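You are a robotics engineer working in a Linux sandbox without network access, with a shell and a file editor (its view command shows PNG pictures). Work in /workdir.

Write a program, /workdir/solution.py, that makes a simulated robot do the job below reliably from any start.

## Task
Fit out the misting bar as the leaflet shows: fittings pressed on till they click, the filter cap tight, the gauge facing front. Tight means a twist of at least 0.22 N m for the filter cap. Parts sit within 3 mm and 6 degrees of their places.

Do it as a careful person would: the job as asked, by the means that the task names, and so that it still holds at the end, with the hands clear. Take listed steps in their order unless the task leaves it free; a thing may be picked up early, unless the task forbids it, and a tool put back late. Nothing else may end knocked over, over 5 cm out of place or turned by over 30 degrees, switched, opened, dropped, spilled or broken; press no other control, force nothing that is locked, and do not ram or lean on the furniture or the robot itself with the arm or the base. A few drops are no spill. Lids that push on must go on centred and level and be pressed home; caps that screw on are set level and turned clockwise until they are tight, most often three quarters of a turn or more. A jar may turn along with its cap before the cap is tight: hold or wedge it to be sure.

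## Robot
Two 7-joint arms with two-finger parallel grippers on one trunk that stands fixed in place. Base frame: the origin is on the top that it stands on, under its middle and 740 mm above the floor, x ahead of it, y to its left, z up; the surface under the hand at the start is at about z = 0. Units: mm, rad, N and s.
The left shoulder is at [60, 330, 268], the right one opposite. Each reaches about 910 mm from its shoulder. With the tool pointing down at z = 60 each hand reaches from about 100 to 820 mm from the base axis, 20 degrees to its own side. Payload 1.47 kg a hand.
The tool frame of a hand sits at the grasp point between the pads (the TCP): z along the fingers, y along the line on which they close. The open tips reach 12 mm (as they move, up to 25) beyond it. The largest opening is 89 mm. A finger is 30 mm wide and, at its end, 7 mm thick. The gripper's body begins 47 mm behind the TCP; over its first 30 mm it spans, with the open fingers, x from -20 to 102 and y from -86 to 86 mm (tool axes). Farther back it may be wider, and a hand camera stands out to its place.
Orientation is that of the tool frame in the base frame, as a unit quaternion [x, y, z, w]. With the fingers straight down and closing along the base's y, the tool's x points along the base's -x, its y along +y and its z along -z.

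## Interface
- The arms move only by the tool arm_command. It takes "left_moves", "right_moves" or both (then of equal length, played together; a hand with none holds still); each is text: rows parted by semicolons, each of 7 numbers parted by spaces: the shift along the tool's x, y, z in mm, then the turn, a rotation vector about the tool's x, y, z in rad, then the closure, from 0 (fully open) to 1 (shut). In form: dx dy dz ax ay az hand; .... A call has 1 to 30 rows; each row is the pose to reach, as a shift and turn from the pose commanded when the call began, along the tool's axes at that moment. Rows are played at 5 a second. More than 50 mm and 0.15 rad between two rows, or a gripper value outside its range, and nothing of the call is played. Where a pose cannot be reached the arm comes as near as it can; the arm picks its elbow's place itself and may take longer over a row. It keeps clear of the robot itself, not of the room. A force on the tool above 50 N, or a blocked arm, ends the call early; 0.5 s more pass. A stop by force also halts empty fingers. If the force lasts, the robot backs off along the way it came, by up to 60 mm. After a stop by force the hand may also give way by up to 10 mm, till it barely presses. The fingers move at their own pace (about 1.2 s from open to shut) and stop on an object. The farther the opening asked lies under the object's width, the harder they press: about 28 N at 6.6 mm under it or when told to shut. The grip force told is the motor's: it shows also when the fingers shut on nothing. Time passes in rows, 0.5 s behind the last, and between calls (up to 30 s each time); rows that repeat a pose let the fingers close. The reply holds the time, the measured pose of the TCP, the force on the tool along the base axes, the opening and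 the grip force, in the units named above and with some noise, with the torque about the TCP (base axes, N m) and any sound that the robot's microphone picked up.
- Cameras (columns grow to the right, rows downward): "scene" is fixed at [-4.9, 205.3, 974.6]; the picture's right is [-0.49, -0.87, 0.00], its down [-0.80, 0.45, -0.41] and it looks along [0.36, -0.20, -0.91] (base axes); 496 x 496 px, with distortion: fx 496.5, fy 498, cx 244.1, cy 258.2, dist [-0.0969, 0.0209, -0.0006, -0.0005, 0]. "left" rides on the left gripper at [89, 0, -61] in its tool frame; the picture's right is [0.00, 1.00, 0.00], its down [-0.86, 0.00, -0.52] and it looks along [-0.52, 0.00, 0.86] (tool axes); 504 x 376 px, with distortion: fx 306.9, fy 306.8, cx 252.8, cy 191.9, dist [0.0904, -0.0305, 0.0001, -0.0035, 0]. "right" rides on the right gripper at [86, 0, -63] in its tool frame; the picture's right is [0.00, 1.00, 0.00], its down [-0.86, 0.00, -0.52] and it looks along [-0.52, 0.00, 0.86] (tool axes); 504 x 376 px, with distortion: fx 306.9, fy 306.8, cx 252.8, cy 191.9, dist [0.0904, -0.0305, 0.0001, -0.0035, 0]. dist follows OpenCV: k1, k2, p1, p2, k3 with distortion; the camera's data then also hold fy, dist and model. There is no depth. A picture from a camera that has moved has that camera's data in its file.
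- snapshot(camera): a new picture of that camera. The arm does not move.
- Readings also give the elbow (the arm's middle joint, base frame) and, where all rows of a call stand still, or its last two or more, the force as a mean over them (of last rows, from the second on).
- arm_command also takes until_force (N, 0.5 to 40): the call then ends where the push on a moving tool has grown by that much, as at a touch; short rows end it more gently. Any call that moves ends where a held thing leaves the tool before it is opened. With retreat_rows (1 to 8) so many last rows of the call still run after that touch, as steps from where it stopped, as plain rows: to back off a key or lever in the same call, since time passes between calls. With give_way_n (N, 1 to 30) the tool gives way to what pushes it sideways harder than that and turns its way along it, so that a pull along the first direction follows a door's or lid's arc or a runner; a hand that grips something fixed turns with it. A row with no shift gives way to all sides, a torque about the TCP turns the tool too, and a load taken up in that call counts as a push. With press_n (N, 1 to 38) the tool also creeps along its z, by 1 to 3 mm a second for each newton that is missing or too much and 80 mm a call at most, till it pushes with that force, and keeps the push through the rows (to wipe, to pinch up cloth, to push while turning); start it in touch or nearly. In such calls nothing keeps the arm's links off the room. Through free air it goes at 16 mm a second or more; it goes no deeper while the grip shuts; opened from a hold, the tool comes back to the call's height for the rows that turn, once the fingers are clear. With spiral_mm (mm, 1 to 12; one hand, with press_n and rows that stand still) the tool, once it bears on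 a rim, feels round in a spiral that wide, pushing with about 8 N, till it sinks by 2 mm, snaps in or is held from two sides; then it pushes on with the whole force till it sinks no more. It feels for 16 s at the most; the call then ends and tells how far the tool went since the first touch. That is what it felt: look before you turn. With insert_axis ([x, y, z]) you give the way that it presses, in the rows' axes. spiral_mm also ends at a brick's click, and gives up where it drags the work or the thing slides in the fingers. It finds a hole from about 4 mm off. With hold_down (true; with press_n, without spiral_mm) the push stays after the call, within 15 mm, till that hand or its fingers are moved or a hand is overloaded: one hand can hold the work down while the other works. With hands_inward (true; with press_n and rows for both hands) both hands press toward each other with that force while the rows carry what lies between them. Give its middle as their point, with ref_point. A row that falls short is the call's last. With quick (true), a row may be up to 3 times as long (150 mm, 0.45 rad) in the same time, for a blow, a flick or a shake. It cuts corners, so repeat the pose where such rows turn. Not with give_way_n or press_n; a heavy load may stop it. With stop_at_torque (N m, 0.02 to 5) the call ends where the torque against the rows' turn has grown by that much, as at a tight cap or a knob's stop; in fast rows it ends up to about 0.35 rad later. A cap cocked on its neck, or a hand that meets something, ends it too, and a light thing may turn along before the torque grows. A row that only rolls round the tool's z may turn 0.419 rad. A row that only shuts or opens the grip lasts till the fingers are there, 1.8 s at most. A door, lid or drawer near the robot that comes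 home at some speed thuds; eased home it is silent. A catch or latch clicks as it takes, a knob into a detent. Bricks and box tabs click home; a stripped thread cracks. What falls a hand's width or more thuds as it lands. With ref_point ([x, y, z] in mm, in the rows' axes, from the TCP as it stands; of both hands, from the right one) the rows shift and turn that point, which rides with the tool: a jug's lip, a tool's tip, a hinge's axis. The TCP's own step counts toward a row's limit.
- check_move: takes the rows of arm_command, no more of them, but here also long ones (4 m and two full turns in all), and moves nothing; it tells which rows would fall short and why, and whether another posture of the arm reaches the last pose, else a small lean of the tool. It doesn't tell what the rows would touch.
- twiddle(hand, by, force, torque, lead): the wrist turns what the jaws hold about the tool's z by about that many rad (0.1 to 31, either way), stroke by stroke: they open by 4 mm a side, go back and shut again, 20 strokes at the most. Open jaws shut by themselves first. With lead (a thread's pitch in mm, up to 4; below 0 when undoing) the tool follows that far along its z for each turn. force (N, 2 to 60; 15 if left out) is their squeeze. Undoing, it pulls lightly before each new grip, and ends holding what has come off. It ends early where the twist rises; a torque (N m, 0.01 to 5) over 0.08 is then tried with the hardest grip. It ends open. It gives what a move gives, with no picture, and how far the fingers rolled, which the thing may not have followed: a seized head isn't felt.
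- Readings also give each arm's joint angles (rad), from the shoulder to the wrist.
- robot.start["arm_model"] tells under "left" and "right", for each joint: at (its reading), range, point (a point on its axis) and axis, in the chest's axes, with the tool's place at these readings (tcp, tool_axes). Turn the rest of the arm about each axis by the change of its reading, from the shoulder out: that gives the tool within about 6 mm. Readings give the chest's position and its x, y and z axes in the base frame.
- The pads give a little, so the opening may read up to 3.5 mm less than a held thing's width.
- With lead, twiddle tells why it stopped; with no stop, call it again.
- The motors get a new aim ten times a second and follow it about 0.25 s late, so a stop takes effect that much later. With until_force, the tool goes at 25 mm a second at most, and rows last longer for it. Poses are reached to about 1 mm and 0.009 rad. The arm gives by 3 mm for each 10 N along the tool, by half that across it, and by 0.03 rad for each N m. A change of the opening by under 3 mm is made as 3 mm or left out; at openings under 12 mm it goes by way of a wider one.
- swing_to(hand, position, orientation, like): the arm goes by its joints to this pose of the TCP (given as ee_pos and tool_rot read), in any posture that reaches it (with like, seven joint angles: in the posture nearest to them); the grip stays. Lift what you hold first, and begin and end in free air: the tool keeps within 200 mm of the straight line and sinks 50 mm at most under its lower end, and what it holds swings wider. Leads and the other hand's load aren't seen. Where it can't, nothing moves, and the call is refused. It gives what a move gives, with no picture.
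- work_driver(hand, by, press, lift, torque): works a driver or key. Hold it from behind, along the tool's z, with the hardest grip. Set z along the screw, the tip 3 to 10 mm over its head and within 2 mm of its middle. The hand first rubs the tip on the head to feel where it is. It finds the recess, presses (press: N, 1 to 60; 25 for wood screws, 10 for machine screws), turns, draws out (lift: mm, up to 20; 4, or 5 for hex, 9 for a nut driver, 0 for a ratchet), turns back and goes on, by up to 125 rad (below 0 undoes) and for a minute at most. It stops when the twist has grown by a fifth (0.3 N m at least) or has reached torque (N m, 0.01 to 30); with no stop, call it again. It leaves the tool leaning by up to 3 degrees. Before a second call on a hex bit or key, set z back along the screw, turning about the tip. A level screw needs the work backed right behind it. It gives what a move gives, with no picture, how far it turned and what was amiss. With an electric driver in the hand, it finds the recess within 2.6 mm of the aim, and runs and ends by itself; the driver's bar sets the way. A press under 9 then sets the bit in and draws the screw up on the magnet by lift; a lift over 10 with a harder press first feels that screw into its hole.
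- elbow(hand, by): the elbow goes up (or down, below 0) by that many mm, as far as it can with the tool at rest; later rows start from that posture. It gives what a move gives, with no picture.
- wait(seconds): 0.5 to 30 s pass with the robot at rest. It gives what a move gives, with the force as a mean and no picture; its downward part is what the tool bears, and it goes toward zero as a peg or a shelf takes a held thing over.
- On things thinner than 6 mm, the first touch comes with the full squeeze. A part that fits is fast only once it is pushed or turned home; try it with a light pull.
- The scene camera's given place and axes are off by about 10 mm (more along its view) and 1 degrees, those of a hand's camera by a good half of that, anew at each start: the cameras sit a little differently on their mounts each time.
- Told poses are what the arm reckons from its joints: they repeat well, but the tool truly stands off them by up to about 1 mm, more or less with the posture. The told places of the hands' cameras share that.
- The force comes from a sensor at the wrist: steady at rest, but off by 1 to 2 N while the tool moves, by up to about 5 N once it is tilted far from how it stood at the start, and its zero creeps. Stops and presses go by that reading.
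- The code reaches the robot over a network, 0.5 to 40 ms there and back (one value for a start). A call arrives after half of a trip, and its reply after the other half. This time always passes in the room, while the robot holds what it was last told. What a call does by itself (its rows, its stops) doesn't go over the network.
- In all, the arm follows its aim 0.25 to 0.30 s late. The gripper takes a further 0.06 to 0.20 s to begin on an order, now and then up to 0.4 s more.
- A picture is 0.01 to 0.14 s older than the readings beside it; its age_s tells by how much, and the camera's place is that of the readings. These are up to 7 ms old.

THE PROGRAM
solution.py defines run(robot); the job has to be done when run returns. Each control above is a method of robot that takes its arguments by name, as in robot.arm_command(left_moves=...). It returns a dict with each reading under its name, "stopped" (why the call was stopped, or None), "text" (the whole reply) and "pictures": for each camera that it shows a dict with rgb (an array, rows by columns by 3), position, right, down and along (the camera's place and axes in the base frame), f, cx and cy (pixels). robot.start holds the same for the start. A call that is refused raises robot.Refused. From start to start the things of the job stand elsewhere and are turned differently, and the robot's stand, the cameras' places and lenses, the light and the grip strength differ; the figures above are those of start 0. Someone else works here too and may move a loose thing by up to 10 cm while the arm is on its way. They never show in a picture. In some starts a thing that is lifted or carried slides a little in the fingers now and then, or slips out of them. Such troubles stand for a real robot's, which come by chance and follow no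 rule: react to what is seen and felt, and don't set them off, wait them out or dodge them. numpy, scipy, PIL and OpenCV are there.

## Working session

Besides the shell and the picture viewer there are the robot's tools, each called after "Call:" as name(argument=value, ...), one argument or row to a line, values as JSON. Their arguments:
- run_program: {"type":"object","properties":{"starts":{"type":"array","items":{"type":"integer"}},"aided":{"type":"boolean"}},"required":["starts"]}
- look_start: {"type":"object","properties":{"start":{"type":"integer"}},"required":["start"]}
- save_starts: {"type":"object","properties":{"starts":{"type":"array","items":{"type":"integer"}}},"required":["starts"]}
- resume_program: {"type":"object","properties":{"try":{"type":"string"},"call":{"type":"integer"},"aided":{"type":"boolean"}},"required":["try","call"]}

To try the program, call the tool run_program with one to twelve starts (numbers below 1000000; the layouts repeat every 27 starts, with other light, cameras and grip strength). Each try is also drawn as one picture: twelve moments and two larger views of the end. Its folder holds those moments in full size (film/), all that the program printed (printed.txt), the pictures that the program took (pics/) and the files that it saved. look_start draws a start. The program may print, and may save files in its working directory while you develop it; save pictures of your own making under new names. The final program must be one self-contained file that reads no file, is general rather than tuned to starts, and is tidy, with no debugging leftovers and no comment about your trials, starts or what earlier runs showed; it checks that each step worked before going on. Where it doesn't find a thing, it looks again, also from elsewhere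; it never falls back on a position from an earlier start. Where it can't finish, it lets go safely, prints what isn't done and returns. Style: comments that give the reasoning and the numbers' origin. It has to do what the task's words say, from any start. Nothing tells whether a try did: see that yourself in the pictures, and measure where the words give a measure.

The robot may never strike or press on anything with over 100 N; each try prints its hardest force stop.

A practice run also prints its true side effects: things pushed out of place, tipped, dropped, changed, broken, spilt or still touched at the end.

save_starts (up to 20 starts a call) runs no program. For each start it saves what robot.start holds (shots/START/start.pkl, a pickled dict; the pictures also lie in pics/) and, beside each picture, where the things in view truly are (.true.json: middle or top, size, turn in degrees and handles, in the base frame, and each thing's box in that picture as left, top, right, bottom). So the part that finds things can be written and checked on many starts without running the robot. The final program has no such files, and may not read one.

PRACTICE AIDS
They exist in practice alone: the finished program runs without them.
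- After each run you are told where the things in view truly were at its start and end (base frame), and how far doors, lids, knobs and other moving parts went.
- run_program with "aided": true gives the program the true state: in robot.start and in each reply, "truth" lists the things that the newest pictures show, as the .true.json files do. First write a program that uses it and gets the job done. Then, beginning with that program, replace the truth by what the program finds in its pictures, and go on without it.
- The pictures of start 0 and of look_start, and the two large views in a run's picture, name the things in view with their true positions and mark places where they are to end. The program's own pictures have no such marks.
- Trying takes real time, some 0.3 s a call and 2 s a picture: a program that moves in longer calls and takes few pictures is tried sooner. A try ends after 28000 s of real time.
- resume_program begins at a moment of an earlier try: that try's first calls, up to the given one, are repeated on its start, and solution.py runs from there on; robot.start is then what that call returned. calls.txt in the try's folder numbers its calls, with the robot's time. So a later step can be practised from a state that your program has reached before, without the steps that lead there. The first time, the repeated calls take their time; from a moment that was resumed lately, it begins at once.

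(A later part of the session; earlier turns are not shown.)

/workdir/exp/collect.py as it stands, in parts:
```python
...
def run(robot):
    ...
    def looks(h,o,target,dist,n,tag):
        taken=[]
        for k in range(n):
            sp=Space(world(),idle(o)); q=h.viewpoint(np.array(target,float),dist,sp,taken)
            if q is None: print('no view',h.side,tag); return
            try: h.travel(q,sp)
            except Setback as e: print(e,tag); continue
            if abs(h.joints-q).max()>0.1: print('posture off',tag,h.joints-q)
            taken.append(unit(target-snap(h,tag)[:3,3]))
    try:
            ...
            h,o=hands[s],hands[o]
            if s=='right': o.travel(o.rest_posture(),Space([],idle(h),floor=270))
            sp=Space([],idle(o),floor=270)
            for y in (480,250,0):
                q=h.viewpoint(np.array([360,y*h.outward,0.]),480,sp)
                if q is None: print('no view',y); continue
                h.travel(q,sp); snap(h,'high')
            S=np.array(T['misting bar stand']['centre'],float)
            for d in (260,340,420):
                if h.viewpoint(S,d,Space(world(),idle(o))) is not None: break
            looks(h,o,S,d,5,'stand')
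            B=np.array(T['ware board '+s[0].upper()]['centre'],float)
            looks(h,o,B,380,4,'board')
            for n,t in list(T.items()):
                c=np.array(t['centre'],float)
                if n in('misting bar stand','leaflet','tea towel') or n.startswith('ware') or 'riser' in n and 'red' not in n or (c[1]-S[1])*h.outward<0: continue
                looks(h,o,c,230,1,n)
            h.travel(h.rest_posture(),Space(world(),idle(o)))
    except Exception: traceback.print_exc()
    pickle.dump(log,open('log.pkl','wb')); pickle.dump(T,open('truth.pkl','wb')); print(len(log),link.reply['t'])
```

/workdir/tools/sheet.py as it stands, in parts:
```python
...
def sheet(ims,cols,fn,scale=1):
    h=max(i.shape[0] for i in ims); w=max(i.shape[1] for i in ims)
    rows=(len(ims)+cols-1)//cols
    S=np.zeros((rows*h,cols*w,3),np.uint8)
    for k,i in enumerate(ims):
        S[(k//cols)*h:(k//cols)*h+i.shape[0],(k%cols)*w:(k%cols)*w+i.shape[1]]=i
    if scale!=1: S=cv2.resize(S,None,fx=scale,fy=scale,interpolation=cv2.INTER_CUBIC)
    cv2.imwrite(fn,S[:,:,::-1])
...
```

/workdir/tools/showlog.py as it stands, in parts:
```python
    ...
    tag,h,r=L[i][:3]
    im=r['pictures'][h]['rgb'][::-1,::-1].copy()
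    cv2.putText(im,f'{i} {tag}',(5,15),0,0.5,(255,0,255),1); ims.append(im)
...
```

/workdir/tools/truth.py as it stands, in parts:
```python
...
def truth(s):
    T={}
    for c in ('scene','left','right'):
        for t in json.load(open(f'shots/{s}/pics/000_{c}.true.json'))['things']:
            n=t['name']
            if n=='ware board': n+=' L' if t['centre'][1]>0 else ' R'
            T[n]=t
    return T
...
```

View /workdir/view/a.png

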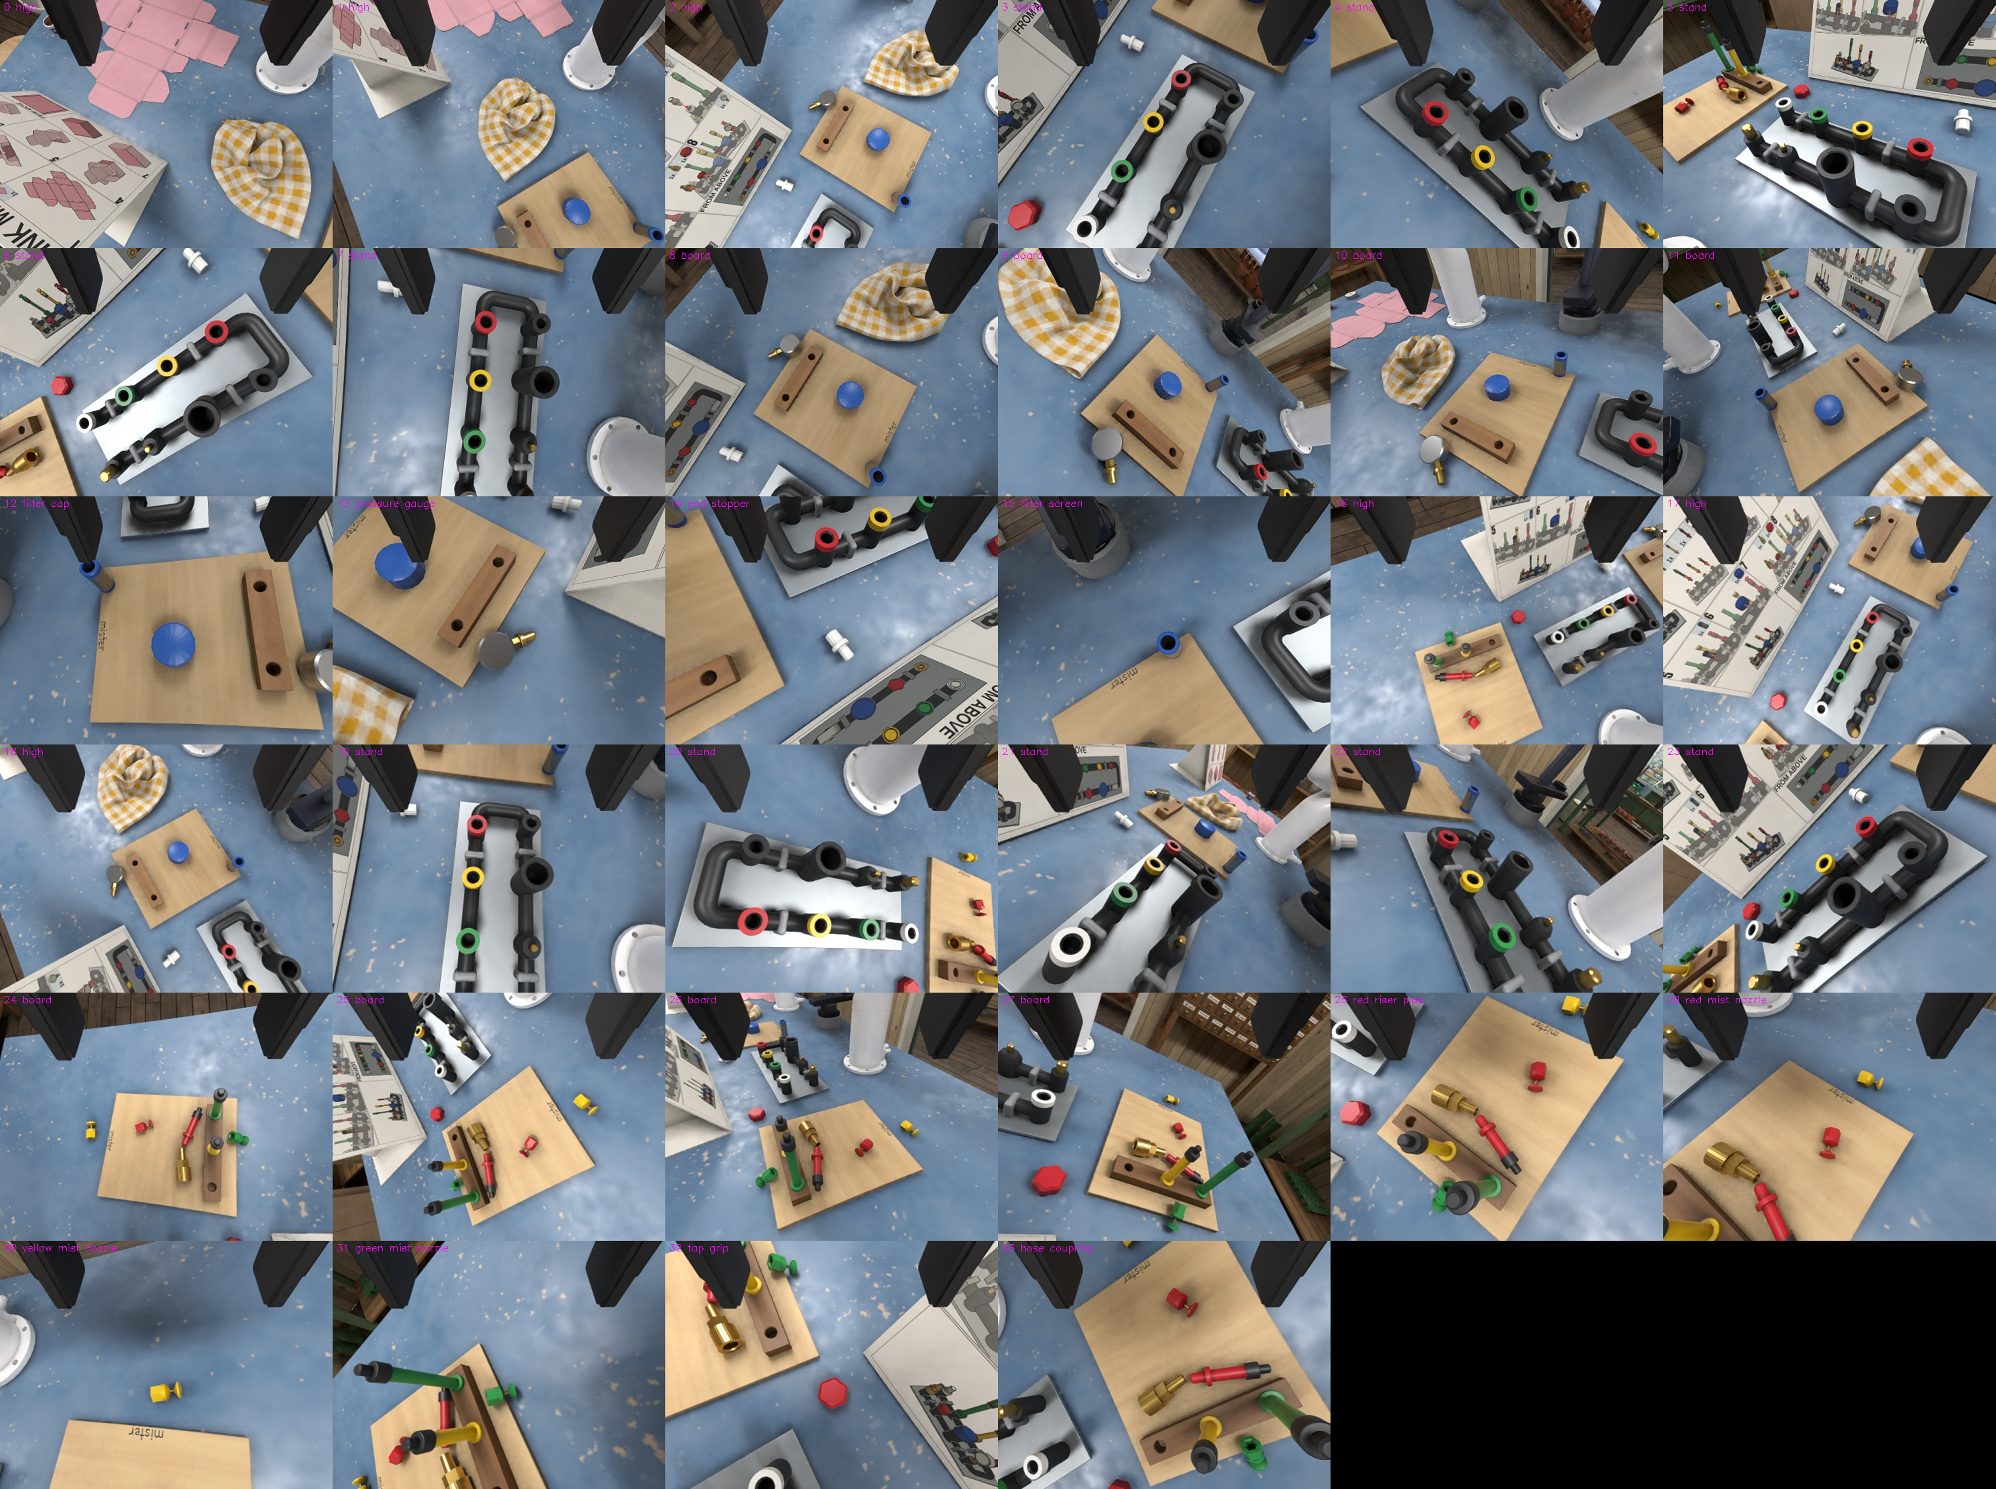

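```bash
cd /workdir && python3 - <<'E'
s=open('exp/collect.py').read()
s=s.replace("        T[n]=t\n","        if n=='leaflet' and t['centre'][1]<-400: n='other'\n        T[n]=t\n").replace("for d in (260,340,420)","for d in (290,350,420)").replace("if n in('misting bar stand',","if n in('other','misting bar stand',")
s=s.replace("            if abs(h.joints-q).max()>0.1: print('posture off',tag,h.joints-q)\n","")
open('exp/collect.py','w').write(s)
E
cat src/a_geometry.py src/b_kit.py src/d_space.py src/e_hand.py exp/collect.py > solution.py
```

```text
(no output)
```

Call:
run_program(
  starts=[3,6,7,8,9,10,12,13,16,20,22,24],
  aided=true,
)

```text
start 3: the program ran to its end; ended at 89 s after 76 calls; force stops 0; side effects: none; picture: runs/016_start3/film.png
truly, at the start (base frame, mm): misting bar stand middle [270.0, 61.0, 37.0], turned 168.0 degrees; filter screen middle [391.0, -179.0, 25.0], turned 47.0 degrees; red riser pipe middle [457.0, 203.0, 10.0], turned -29.0 degrees; red mist nozzle middle [322.0, 239.0, 18.0], turned 131.0 degrees; yellow riser pipe middle [390.0, 290.0, 61.0], turned -90.0 degrees; yellow mist nozzle middle [228.0, 328.0, 18.0], turned 120.0 degrees; green riser pipe middle [390.0, 350.0, 74.0], turned -90.0 degrees; green mist nozzle middle [301.0, 326.0, 18.0], turned 126.0 degrees; pressure gauge middle [441.0, -324.0, 13.0], turned -148.0 degrees; end stopper middle [228.0, -379.0, 20.0], turned 113.0 degrees; tap grip middle [224.0, 200.0, 17.0], turned -177.0 degrees; hose coupling middle [166.0, 338.0, 13.0], turned 158.0 degrees; leaflet middle [570.0, -7.0, 133.0], turned -94.0 degrees; ware board middle [310.0, 290.0, 13.0], turned -90.0 degrees
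truly, at the end (base frame, mm): misting bar stand middle [270.0, 61.0, 37.0], turned 168.0 degrees; filter screen middle [391.0, -179.0, 25.0], turned 47.0 degrees; red riser pipe middle [457.0, 203.0, 10.0], turned -29.0 degrees; red mist nozzle middle [322.0, 239.0, 18.0], turned 131.0 degrees; yellow riser pipe middle [390.0, 290.0, 61.0], turned -90.0 degrees; yellow mist nozzle middle [228.0, 328.0, 18.0], turned 120.0 degrees; green riser pipe middle [390.0, 350.0, 74.0], turned -90.0 degrees; green mist nozzle middle [301.0, 326.0, 18.0], turned 126.0 degrees; filter cap middle [284.0, -311.0, 22.0], turned 14.0 degrees; pressure gauge middle [441.0, -324.0, 13.0], turned -148.0 degrees; end stopper middle [228.0, -379.0, 20.0], turned 113.0 degrees; tap grip middle [224.0, 200.0, 17.0], turned -177.0 degrees; hose coupling middle [166.0, 338.0, 13.0], turned 158.0 degrees; tea towel middle [283.0, -554.0, 18.0], its own corners [[276.0, -541.0, 1.0], [230.0, -646.0, 5.0], [239.0, -639.0, 14.0], [391.0, -478.0, 1.0]], 30% lying open
34 88.8

start 6: the program ran to its end; ended at 88 s after 76 calls; force stops 0; side effects: none; picture: runs/016_start6/film.png
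truly, at the start (base frame, mm): misting bar stand middle [235.0, -12.0, 37.0], turned -3.0 degrees; filter screen middle [457.0, -368.0, 11.0], turned -91.0 degrees; red riser pipe middle [325.0, 299.0, 19.0], turned -97.0 degrees; red mist nozzle middle [437.0, 301.0, 16.0], turned 29.0 degrees; yellow riser pipe middle [395.0, 296.0, 61.0], turned -91.0 degrees; yellow mist nozzle middle [337.0, 240.0, 18.0], turned -112.0 degrees; green riser pipe middle [396.0, 356.0, 74.0], turned -91.0 degrees; filter cap middle [312.0, -354.0, 22.0], turned -91.0 degrees; pressure gauge middle [392.0, -355.0, 47.0], turned -91.0 degrees; end stopper middle [187.0, -181.0, 11.0], turned 127.0 degrees; hose coupling middle [349.0, 169.0, 13.0], turned -77.0 degrees; leaflet middle [562.0, -3.0, 133.0], turned -87.0 degrees; ware board middle [315.0, 298.0, 13.0], turned -91.0 degrees; ware board middle [312.0, -309.0, 13.0], turned -91.0 degrees
truly, at the end (base frame, mm): misting bar stand middle [235.0, -12.0, 37.0], turned -3.0 degrees; filter screen middle [457.0, -368.0, 11.0], turned -91.0 degrees; red riser pipe middle [325.0, 299.0, 19.0], turned -97.0 degrees; red mist nozzle middle [437.0, 301.0, 16.0], turned 29.0 degrees; yellow riser pipe middle [395.0, 296.0, 61.0], turned -91.0 degrees; yellow mist nozzle middle [337.0, 240.0, 18.0], turned -112.0 degrees; green riser pipe middle [396.0, 356.0, 74.0], turned -91.0 degrees; green mist nozzle middle [167.0, 307.0, 9.0], turned 167.0 degrees; filter cap middle [312.0, -354.0, 22.0], turned -91.0 degrees; pressure gauge middle [392.0, -355.0, 47.0], turned -91.0 degrees; end stopper middle [187.0, -181.0, 11.0], turned 127.0 degrees; tap grip middle [190.0, 350.0, 15.0], turned -87.0 degrees; hose coupling middle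 [349.0, 169.0, 13.0], turned -77.0 degrees; tea towel middle [283.0, -554.0, 18.0], its own corners [[276.0, -541.0, 1.0], [230.0, -646.0, 5.0], [239.0, -639.0, 14.0], [391.0, -478.0, 1.0]], 30% lying open
34 88.4

start 7: the program ran to its end; ended at 87 s after 76 calls; force stops 0; side effects: none; picture: runs/016_start7/film.png
truly, at the start (base frame, mm): misting bar stand middle [244.0, -13.0, 37.0], turned 37.0 degrees; filter screen middle [340.0, -304.0, 34.0], turned 76.0 degrees; red riser pipe middle [259.0, 227.0, 19.0], turned 142.0 degrees; red mist nozzle middle [330.0, 171.0, 9.0], turned -39.0 degrees; yellow riser pipe middle [390.0, 290.0, 61.0], turned -90.0 degrees; green riser pipe middle [390.0, 350.0, 74.0], turned -90.0 degrees; green mist nozzle middle [344.0, 237.0, 18.0], turned 136.0 degrees; filter cap middle [292.0, -359.0, 22.0], turned -84.0 degrees; pressure gauge middle [425.0, -334.0, 14.0], turned -27.0 degrees; end stopper middle [389.0, -207.0, 20.0], turned -179.0 degrees; tap grip middle [438.0, 286.0, 14.0], turned -111.0 degrees; leaflet middle [559.0, -17.0, 133.0], turned -87.0 degrees
truly, at the end (base frame, mm): misting bar stand middle [244.0, -13.0, 37.0], turned 37.0 degrees; filter screen middle [340.0, -304.0, 34.0], turned 76.0 degrees; red riser pipe middle [259.0, 227.0, 19.0], turned 142.0 degrees; red mist nozzle middle [330.0, 171.0, 9.0], turned -39.0 degrees; yellow riser pipe middle [390.0, 290.0, 61.0], turned -90.0 degrees; green riser pipe middle [390.0, 350.0, 74.0], turned -90.0 degrees; green mist nozzle middle [344.0, 237.0, 18.0], turned 136.0 degrees; filter cap middle [292.0, -359.0, 22.0], turned -84.0 degrees; pressure gauge middle [425.0, -334.0, 14.0], turned -27.0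 degrees; end stopper middle [389.0, -207.0, 20.0], turned -179.0 degrees; tap grip middle [438.0, 286.0, 14.0], turned -111.0 degrees; hose coupling middle [200.0, 348.0, 21.0], turned -54.0 degrees; tea towel middle [283.0, -554.0, 18.0], its own corners [[276.0, -541.0, 1.0], [230.0, -646.0, 5.0], [239.0, -639.0, 14.0], [391.0, -478.0, 1.0]], 30% lying open
34 86.6

start 8: the program ran to its end; ended at 81 s after 75 calls; force stops 0; side effects: none; picture: runs/016_start8/film.png
truly, at the start (base frame, mm): misting bar stand middle [233.0, 7.0, 37.0], turned 169.0 degrees; filter screen middle [235.0, -199.0, 34.0], turned -23.0 degrees; red riser pipe middle [217.0, 326.0, 19.0], turned -94.0 degrees; red mist nozzle middle [187.0, 303.0, 14.0], turned 92.0 degrees; yellow riser pipe middle [393.0, 300.0, 61.0], turned -88.0 degrees; yellow mist nozzle middle [286.0, 363.0, 18.0], turned 171.0 degrees; green riser pipe middle [391.0, 360.0, 74.0], turned -88.0 degrees; green mist nozzle middle [286.0, 320.0, 18.0], turned 95.0 degrees; filter cap middle [299.0, -308.0, 22.0], turned -90.0 degrees; pressure gauge middle [379.0, -308.0, 47.0], turned -90.0 degrees; end stopper middle [296.0, -195.0, 20.0], turned -95.0 degrees; tap grip middle [228.0, 243.0, 17.0], turned -133.0 degrees; hose coupling middle [402.0, 177.0, 14.0], turned 40.0 degrees; leaflet middle [558.0, 1.0, 133.0], turned -91.0 degrees; ware board middle [313.0, 297.0, 13.0], turned -88.0 degrees; ware board middle [299.0, -263.0, 13.0], turned -90.0 degrees
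truly, at the end (base frame, mm): misting bar stand middle [233.0, 7.0, 37.0], turned 169.0 degrees; filter screen middle [235.0, -199.0, 34.0], turned -23.0 degrees; yellow riser pipe middle [393.0, 300.0, 61.0], turned -88.0 degrees; yellow mist nozzle middle [286.0, 363.0, 18.0], turned 171.0 degrees; green riser pipe middle [391.0, 360.0, 74.0], turned -88.0 degrees; green mist nozzle middle [286.0, 320.0, 18.0], turned 95.0 degrees; filter cap middle [299.0, -308.0, 22.0], turned -90.0 degrees; pressure gauge middle [379.0, -308.0, 47.0], turned -90.0 degrees; end stopper middle [296.0, -195.0, 20.0], turned -95.0 degrees; tap grip middle [228.0, 243.0, 17.0], turned -133.0 degrees; hose coupling middle [402.0, 177.0, 14.0], turned 40.0 degrees; tea towel middle [283.0, -554.0, 18.0], its own corners [[276.0, -540.0, 1.0], [230.0, -646.0, 5.0], [239.0, -639.0, 14.0], [392.0, -478.0, 1.0]], 30% lying open
34 81.4

start 9: the program ran to its end; ended at 117 s after 103 calls; force stops 0; side effects: none; picture: runs/016_start9/film.png
truly, at the start (base frame, mm): misting bar stand middle [252.0, -143.0, 37.0], turned 29.0 degrees; filter screen middle [396.0, -475.0, 34.0], turned -48.0 degrees; red riser pipe middle [248.0, 67.0, 10.0], turned 127.0 degrees; red mist nozzle middle [169.0, 237.0, 9.0], turned -139.0 degrees; yellow riser pipe middle [395.0, 203.0, 61.0], turned -88.0 degrees; yellow mist nozzle middle [355.0, 181.0, 18.0], turned -159.0 degrees; green riser pipe middle [393.0, 263.0, 74.0], turned -88.0 degrees; green mist nozzle middle [192.0, 149.0, 14.0], turned 149.0 degrees; filter cap middle [293.0, -410.0, 22.0], turned -100.0 degrees; pressure gauge middle [429.0, -419.0, 19.0], turned -33.0 degrees; end stopper middle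 [461.0, -335.0, 11.0], turned -168.0 degrees; tap grip middle [296.0, 203.0, 17.0], turned 173.0 degrees; hose coupling middle [396.0, 86.0, 14.0], turned -41.0 degrees; leaflet middle [572.0, -138.0, 133.0], turned -88.0 degrees; ware board middle [305.0, -392.0, 13.0], turned -90.0 degrees; ware board middle [315.0, 200.0, 13.0], turned -88.0 degrees
truly, at the end (base frame, mm): misting bar stand middle [252.0, -143.0, 37.0], turned 29.0 degrees; filter screen middle [396.0, -475.0, 34.0], turned -48.0 degrees; red riser pipe middle [248.0, 67.0, 10.0], turned 127.0 degrees; red mist nozzle middle [169.0, 237.0, 9.0], turned -139.0 degrees; yellow riser pipe middle [395.0, 203.0, 61.0], turned -88.0 degrees; yellow mist nozzle middle [355.0, 181.0, 18.0], turned -159.0 degrees; green riser pipe middle [393.0, 263.0, 74.0], turned -88.0 degrees; green mist nozzle middle [192.0, 149.0, 14.0], turned 149.0 degrees; filter cap middle [293.0, -410.0, 22.0], turned -100.0 degrees; pressure gauge middle [429.0, -419.0, 19.0], turned -33.0 degrees; end stopper middle [461.0, -335.0, 11.0], turned -168.0 degrees; tap grip middle [296.0, 203.0, 17.0], turned 173.0 degrees; hose coupling middle [396.0, 86.0, 14.0], turned -41.0 degrees; tea towel middle [283.0, -654.0, 18.0], its own corners [[277.0, -640.0, 1.0], [230.0, -746.0, 5.0], [239.0, -739.0, 14.0], [392.0, -578.0, 1.0]], 30% lying open
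no free way for the left hand stand
no free way for the left hand stand
32 117.0

start 10: the program ran to its end; ended at 94 s after 76 calls; force stops 0; side effects: none; picture: runs/016_start10/film.png
truly, at the start (base frame, mm): misting bar stand middle [253.0, 31.0, 37.0], turned -24.0 degrees; filter screen middle [196.0, -212.0, 34.0], turned -139.0 degrees; red riser pipe middle [214.0, 253.0, 19.0], turned 38.0 degrees; red mist nozzle middle [299.0, 283.0, 18.0], turned 168.0 degrees; yellow riser pipe middle [390.0, 290.0, 61.0], turned -90.0 degrees; yellow mist nozzle middle [383.0, 178.0, 14.0], turned -47.0 degrees; green riser pipe middle [390.0, 350.0, 74.0], turned -90.0 degrees; green mist nozzle middle [353.0, 351.0, 18.0], turned -107.0 degrees; filter cap middle [297.0, -346.0, 22.0], turned -95.0 degrees; pressure gauge middle [416.0, -372.0, 19.0], turned 105.0 degrees; end stopper middle [341.0, -166.0, 11.0], turned 90.0 degrees; tap grip middle [301.0, 235.0, 17.0], turned 12.0 degrees; hose coupling middle [417.0, 235.0, 21.0], turned 176.0 degrees; leaflet middle [559.0, -6.0, 133.0], turned -88.0 degrees; ware board middle [310.0, 290.0, 13.0], turned -90.0 degrees; ware board middle [301.0, -301.0, 13.0], turned -95.0 degrees
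truly, at the end (base frame, mm): misting bar stand middle [253.0, 31.0, 37.0], turned -24.0 degrees; filter screen middle [196.0, -212.0, 34.0], turned -139.0 degrees; red mist nozzle middle [299.0, 283.0, 18.0], turned 168.0 degrees; yellow riser pipe middle [390.0, 290.0, 61.0], turned -90.0 degrees; yellow mist nozzle middle [383.0, 178.0, 14.0], turned -47.0 degrees; green riser pipe middle [390.0, 350.0, 74.0], turned -90.0 degrees; green mist nozzle middle [353.0, 351.0, 18.0], turned -107.0 degrees; filter cap middle [297.0, -346.0, 22.0], turned -95.0 degrees; pressure gauge middle [416.0, -372.0, 19.0], turned 105.0 degrees; end stopper middle [341.0, -166.0, 11.0], turned 90.0 degrees; tap grip middle [301.0, 235.0, 17.0], turned 12.0 degrees; hose coupling middle [417.0, 235.0, 21.0], turned 176.0 degrees; tea towel middle [283.0, -554.0, 18.0], its own corners [[276.0, -541.0, 1.0], [230.0, -646.0, 5.0], [239.0, -639.0, 14.0], [391.0, -478.0, 1.0]], 30% lying open
34 94.3

start 12: the program ran to its end; ended at 83 s after 76 calls; force stops 0; side effects: none; picture: runs/016_start12/film.png
truly, at the start (base frame, mm): misting bar stand middle [271.0, -19.0, 37.0], turned -87.0 degrees; filter screen middle [223.0, -426.0, 11.0], turned -5.0 degrees; red riser pipe middle [263.0, 282.0, 19.0], turned 52.0 degrees; red mist nozzle middle [193.0, 277.0, 16.0], turned -173.0 degrees; yellow riser pipe middle [390.0, 290.0, 61.0], turned -90.0 degrees; yellow mist nozzle middle [198.0, 158.0, 9.0], turned -86.0 degrees; green riser pipe middle [390.0, 350.0, 74.0], turned -90.0 degrees; green mist nozzle middle [442.0, 312.0, 13.0], turned -59.0 degrees; filter cap middle [305.0, -338.0, 22.0], turned -91.0 degrees; pressure gauge middle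 [424.0, -355.0, 20.0], turned 143.0 degrees; end stopper middle [203.0, -201.0, 20.0], turned 130.0 degrees; tap grip middle [200.0, 227.0, 17.0], turned -173.0 degrees; hose coupling middle [382.0, 184.0, 19.0], turned -58.0 degrees; ware board middle [310.0, 290.0, 13.0], turned -90.0 degrees; leaflet middle [564.0, 7.0, 133.0], turned -85.0 degrees; ware board middle [305.0, -293.0, 13.0], turned -91.0 degrees
truly, at the end (base frame, mm): misting bar stand middle [271.0, -19.0, 37.0], turned -87.0 degrees; red riser pipe middle [263.0, 282.0, 19.0], turned 52.0 degrees; red mist nozzle middle [193.0, 277.0, 16.0], turned -173.0 degrees; yellow riser pipe middle [390.0, 290.0, 61.0], turned -90.0 degrees; yellow mist nozzle middle [198.0, 158.0, 9.0], turned -86.0 degrees; green riser pipe middle [390.0, 350.0, 74.0], turned -90.0 degrees; green mist nozzle middle [442.0, 312.0, 13.0], turned -59.0 degrees; filter cap middle [305.0, -338.0, 22.0], turned -91.0 degrees; pressure gauge middle [424.0, -355.0, 20.0], turned 143.0 degrees; end stopper middle [203.0, -201.0, 20.0], turned 130.0 degrees; tap grip middle [200.0, 227.0, 17.0], turned -173.0 degrees; hose coupling middle [382.0, 184.0, 19.0], turned -58.0 degrees; tea towel middle [283.0, -554.0, 18.0], its own corners [[276.0, -540.0, 1.0], [230.0, -646.0, 5.0], [239.0, -639.0, 14.0], [392.0, -478.0, 1.0]], 30% lying open
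34 83.2

start 13: the program ran to its end; ended at 84 s after 78 calls; force stops 0; side effects: none; picture: runs/016_start13/film.png
truly, at the start (base frame, mm): misting bar stand middle [259.0, -73.0, 37.0], turned 5.0 degrees; filter screen middle [436.0, -193.0, 11.0], turned 161.0 degrees; red riser pipe middle [185.0, 160.0, 10.0], turned 99.0 degrees; red mist nozzle middle [441.0, 317.0, 14.0], turned -1.0 degrees; yellow riser pipe middle [390.0, 290.0, 61.0], turned -90.0 degrees; yellow mist nozzle middle [268.0, 297.0, 18.0], turned 117.0 degrees; green riser pipe middle [390.0, 350.0, 74.0], turned -90.0 degrees; green mist nozzle middle [407.0, 162.0, 9.0], turned 4.0 degrees; filter cap middle [294.0, -349.0, 22.0], turned 144.0 degrees; pressure gauge middle [378.0, -380.0, 19.0], turned 100.0 degrees; end stopper middle [333.0, -282.0, 20.0], turned 99.0 degrees; tap grip middle [185.0, 287.0, 15.0], turned 42.0 degrees; leaflet middle [569.0, -16.0, 133.0], turned -85.0 degrees; ware board middle [310.0, 290.0, 13.0], turned -90.0 degrees
truly, at the end (base frame, mm): misting bar stand middle [259.0, -73.0, 37.0], turned 5.0 degrees; filter screen middle [436.0, -193.0, 11.0], turned 161.0 degrees; red riser pipe middle [185.0, 160.0, 10.0], turned 99.0 degrees; red mist nozzle middle [441.0, 317.0, 14.0], turned -1.0 degrees; yellow riser pipe middle [390.0, 290.0, 61.0], turned -90.0 degrees; yellow mist nozzle middle [268.0, 297.0, 18.0], turned 117.0 degrees; green riser pipe middle [390.0, 350.0, 74.0], turned -90.0 degrees; green mist nozzle middle [407.0, 162.0, 9.0], turned 4.0 degrees; filter cap middle [294.0, -349.0, 22.0], turned 144.0 degrees; pressure gauge middle [378.0, -380.0, 19.0], turned 100.0 degrees; end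 stopper middle [333.0, -282.0, 20.0], turned 99.0 degrees; tap grip middle [185.0, 287.0, 15.0], turned 42.0 degrees; hose coupling middle [164.0, 357.0, 13.0], turned 164.0 degrees; tea towel middle [283.0, -554.0, 18.0], its own corners [[276.0, -541.0, 1.0], [230.0, -646.0, 5.0], [239.0, -639.0, 14.0], [391.0, -478.0, 1.0]], 30% lying open
34 84.3

start 16: the program ran to its end; ended at 120 s after 102 calls; force stops 0; side effects: none; picture: runs/016_start16/film.png
truly, at the start (base frame, mm): misting bar stand middle [265.0, -121.0, 37.0], turned 90.0 degrees; filter screen middle [461.0, -377.0, 11.0], turned -103.0 degrees; red riser pipe middle [182.0, 244.0, 15.0], turned -163.0 degrees; red mist nozzle middle [343.0, 217.0, 18.0], turned -104.0 degrees; yellow riser pipe middle [390.0, 190.0, 61.0], turned -90.0 degrees; yellow mist nozzle middle [277.0, 149.0, 18.0], turned -58.0 degrees; green riser pipe middle [390.0, 250.0, 74.0], turned -90.0 degrees; green mist nozzle middle [193.0, 166.0, 18.0], turned -56.0 degrees; filter cap middle [309.0, -435.0, 22.0], turned -91.0 degrees; pressure gauge middle [431.0, -425.0, 19.0], turned -18.0 degrees; end stopper middle [222.0, -454.0, 20.0], turned 142.0 degrees; tap grip middle [370.0, 54.0, 8.0], turned 180.0 degrees; hose coupling middle [211.0, 55.0, 13.0], turned -100.0 degrees; leaflet middle [584.0, -59.0, 133.0], turned -89.0 degrees; ware board middle [310.0, 190.0, 13.0], turned -90.0 degrees; ware board middle [310.0, -390.0, 13.0], turned -91.0 degrees
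truly, at the end (base frame, mm): misting bar stand middle [265.0, -121.0, 37.0], turned 90.0 degrees; filter screen middle [461.0, -377.0, 11.0], turned -103.0 degrees; red riser pipe middle [182.0, 244.0, 15.0], turned -163.0 degrees; red mist nozzle middle [343.0, 217.0, 18.0], turned -104.0 degrees; yellow riser pipe middle [390.0, 190.0, 61.0], turned -90.0 degrees; yellow mist nozzle middle [277.0, 149.0, 18.0], turned -58.0 degrees; green riser pipe middle [390.0, 250.0, 74.0], turned -90.0 degrees; green mist nozzle middle [193.0, 166.0, 18.0], turned -56.0 degrees; filter cap middle [309.0, -435.0, 22.0], turned -91.0 degrees; pressure gauge middle [431.0, -425.0, 19.0], turned -18.0 degrees; tap grip middle [370.0, 54.0, 8.0], turned 180.0 degrees; hose coupling middle [211.0, 55.0, 13.0], turned -100.0 degrees; tea towel middle [283.0, -654.0, 18.0], its own corners [[277.0, -640.0, 1.0], [230.0, -746.0, 5.0], [239.0, -739.0, 14.0], [392.0, -578.0, 1.0]], 30% lying open
no free way for the left hand stand
no free way for the left hand stand
32 119.6

start 20: the program ran to its end; ended at 90 s after 80 calls; force stops 0; side effects: none; picture: runs/016_start20/film.png
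truly, at the start (base frame, mm): misting bar stand middle [271.0, 36.0, 37.0], turned 151.0 degrees; filter screen middle [224.0, -342.0, 34.0], turned 141.0 degrees; red mist nozzle middle [310.0, 350.0, 25.0], turned -90.0 degrees; yellow riser pipe middle [390.0, 290.0, 61.0], turned -90.0 degrees; yellow mist nozzle middle [351.0, 225.0, 18.0], turned 105.0 degrees; green riser pipe middle [390.0, 350.0, 74.0], turned -90.0 degrees; green mist nozzle middle [443.0, 305.0, 9.0], turned 79.0 degrees; filter cap middle [287.0, -316.0, 22.0], turned 99.0 degrees; pressure gauge middle [383.0, -330.0, 47.0], turned -94.0 degrees; end stopper middle [327.0, -401.0, 11.0], turned 27.0 degrees; tap grip middle [290.0, 259.0, 17.0], turned 60.0 degrees; hose coupling middle [427.0, 250.0, 21.0], turned 158.0 degrees; leaflet middle [576.0, -45.0, 133.0], turned -88.0 degrees; ware board middle [310.0, 290.0, 13.0], turned -90.0 degrees; ware board middle [306.0, -280.0, 13.0], turned -94.0 degrees
truly, at the end (base frame, mm): misting bar stand middle [271.0, 36.0, 37.0], turned 151.0 degrees; filter screen middle [224.0, -342.0, 34.0], turned 141.0 degrees; red riser pipe middle [187.0, 238.0, 15.0], turned 179.0 degrees; red mist nozzle middle [310.0, 350.0, 25.0], turned -90.0 degrees; yellow riser pipe middle [390.0, 290.0, 61.0], turned -90.0 degrees; yellow mist nozzle middle [351.0, 225.0, 18.0], turned 105.0 degrees; green riser pipe middle [390.0, 350.0, 74.0], turned -90.0 degrees; filter cap middle [287.0, -316.0, 22.0], turned 99.0 degrees; pressure gauge middle [383.0, -330.0, 47.0], turned -94.0 degrees; end stopper middle [327.0, -401.0, 11.0], turned 27.0 degrees; tap grip middle [290.0, 259.0, 17.0], turned 60.0 degrees; hose coupling middle [427.0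, 250.0, 21.0], turned 158.0 degrees; tea towel middle [283.0, -554.0, 18.0], its own corners [[276.0, -541.0, 1.0], [230.0, -646.0, 5.0], [239.0, -639.0, 14.0], [391.0, -478.0, 1.0]], 30% lying open
34 89.8

start 22: the program ran to its end; ended at 119 s after 120 calls; force stops 0; side effects: none; picture: runs/016_start22/film.png
truly, at the start (base frame, mm): misting bar stand middle [273.0, 276.0, 37.0], turned 179.0 degrees; filter screen middle [381.0, -193.0, 34.0], turned 21.0 degrees; red riser pipe middle [199.0, 374.0, 17.0], turned -36.0 degrees; red mist nozzle middle [336.0, 506.0, 18.0], turned 30.0 degrees; yellow riser pipe middle [390.0, 490.0, 61.0], turned -90.0 degrees; yellow mist nozzle middle [354.0, 372.0, 9.0], turned -62.0 degrees; green riser pipe middle [390.0, 550.0, 74.0], turned -90.0 degrees; green mist nozzle middle [134.0, 442.0, 9.0], turned -2.0 degrees; pressure gauge middle [374.0, -142.0, 47.0], turned -87.0 degrees; tap grip middle [323.0, 450.0, 17.0], turned -127.0 degrees; hose coupling middle [240.0, 535.0, 36.0], turned -90.0 degrees; ware board middle [310.0, 490.0, 13.0], turned -90.0 degrees; leaflet middle [565.0, 152.0, 133.0], turned -91.0 degrees; tea towel middle [283.0, -354.0, 18.0], its own corners [[276.0, -341.0, 1.0], [230.0, -446.0, 5.0], [239.0, -439.0, 14.0], [391.0, -278.0, 1.0]], 30% lying open
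truly, at the end (base frame, mm): misting bar stand middle [273.0, 276.0, 37.0], turned 179.0 degrees; red riser pipe middle [199.0, 374.0, 17.0], turned -36.0 degrees; red mist nozzle middle [336.0, 506.0, 18.0], turned 30.0 degrees; yellow riser pipe middle [390.0, 490.0, 61.0], turned -90.0 degrees; yellow mist nozzle middle [354.0, 372.0, 9.0], turned -62.0 degrees; green riser pipe middle [390.0, 550.0, 74.0], turned -90.0 degrees; green mist nozzle middle [134.0, 442.0, 9.0], turned -2.0 degrees; pressure gauge middle [374.0, -142.0, 47.0], turned -87.0 degrees; tap grip middle [323.0, 450.0, 17.0], turned -127.0 degrees; hose coupling middle [240.0, 535.0, 36.0], turned -90.0 degrees; leaflet middle [479.0, -730.0, 133.0], turned -90.0 degrees
no free way for the right hand stand
no free way for the right hand stand
no free way for the right hand stand
31 119.2

start 24: the program ran to its end; ended at 103 s after 88 calls; force stops 0; side effects: none; picture: runs/016_start24/film.png
truly, at the start (base frame, mm): misting bar stand middle [272.0, -11.0, 37.0], turned -93.0 degrees; filter screen middle [339.0, -270.0, 34.0], turned 140.0 degrees; red riser pipe middle [145.0, 251.0, 10.0], turned -19.0 degrees; red mist nozzle middle [379.0, 137.0, 9.0], turned -70.0 degrees; yellow riser pipe middle [390.0, 290.0, 61.0], turned -90.0 degrees; yellow mist nozzle middle [421.0, 163.0, 9.0], turned -175.0 degrees; green riser pipe middle [390.0, 350.0, 74.0], turned -90.0 degrees; green mist nozzle middle [265.0, 290.0, 18.0], turned 160.0 degrees; filter cap middle [342.0, -353.0, 22.0], turned -22.0 degrees; pressure gauge middle [396.0, -356.0, 47.0], turned -91.0 degrees; tap grip middle [348.0, 229.0, 17.0], turned -141.0 degrees; hose coupling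 middle [224.0, 312.0, 21.0], turned -90.0 degrees; leaflet middle [567.0, -75.0, 133.0], turned -93.0 degrees; ware board middle [310.0, 290.0, 13.0], turned -90.0 degrees; ware board middle [317.0, -310.0, 13.0], turned -91.0 degrees
truly, at the end (base frame, mm): misting bar stand middle [272.0, -11.0, 37.0], turned -93.0 degrees; filter screen middle [339.0, -270.0, 34.0], turned 140.0 degrees; red riser pipe middle [145.0, 251.0, 10.0], turned -19.0 degrees; red mist nozzle middle [379.0, 137.0, 9.0], turned -70.0 degrees; yellow riser pipe middle [390.0, 290.0, 61.0], turned -90.0 degrees; yellow mist nozzle middle [421.0, 163.0, 9.0], turned -175.0 degrees; green riser pipe middle [390.0, 350.0, 74.0], turned -90.0 degrees; green mist nozzle middle [265.0, 290.0, 18.0], turned 160.0 degrees; filter cap middle [342.0, -353.0, 22.0], turned -22.0 degrees; pressure gauge middle [396.0, -356.0, 47.0], turned -91.0 degrees; tap grip middle [348.0, 229.0, 17.0], turned -141.0 degrees; hose coupling middle [224.0, 312.0, 21.0], turned -90.0 degrees; tea towel middle [283.0, -554.0, 18.0], its own corners [[276.0, -541.0, 1.0], [230.0, -646.0, 5.0], [239.0, -639.0, 14.0], [391.0, -478.0, 1.0]], 30% lying open
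no free way for the left hand stand
33 103.0
```

```bash
cd /workdir && cat > tools/data.py <<'E'
import glob,pickle,re
def runs(): return sorted(glob.glob('/workdir/runs/01[56]_start*'),key=lambda r:int(r.split('start')[1]))
def load(r): return pickle.load(open(r+'/log.pkl','rb')),pickle.load(open(r+'/truth.pkl','rb'))
E
python3 - <<'E'
import sys; sys.path.insert(0,'tools')
from data import *; from sheet import sheet; import cv2
ims=[]
for r in runs():
    L,T=load(r)
    for h in ('left','right'):
        l=[l for l in L if l[0]=='board' and l[1]==h][0]; im=l[2]['pictures'][h]['rgb'][::-1,::-1][70:,40:460].copy(); cv2.putText(im,r.split('_')[1],(5,15),0,.5,(255,0,255)); ims.append(im)
sheet(ims,6,'view/a.png',0.78)
E
```

```text
(no output)
```

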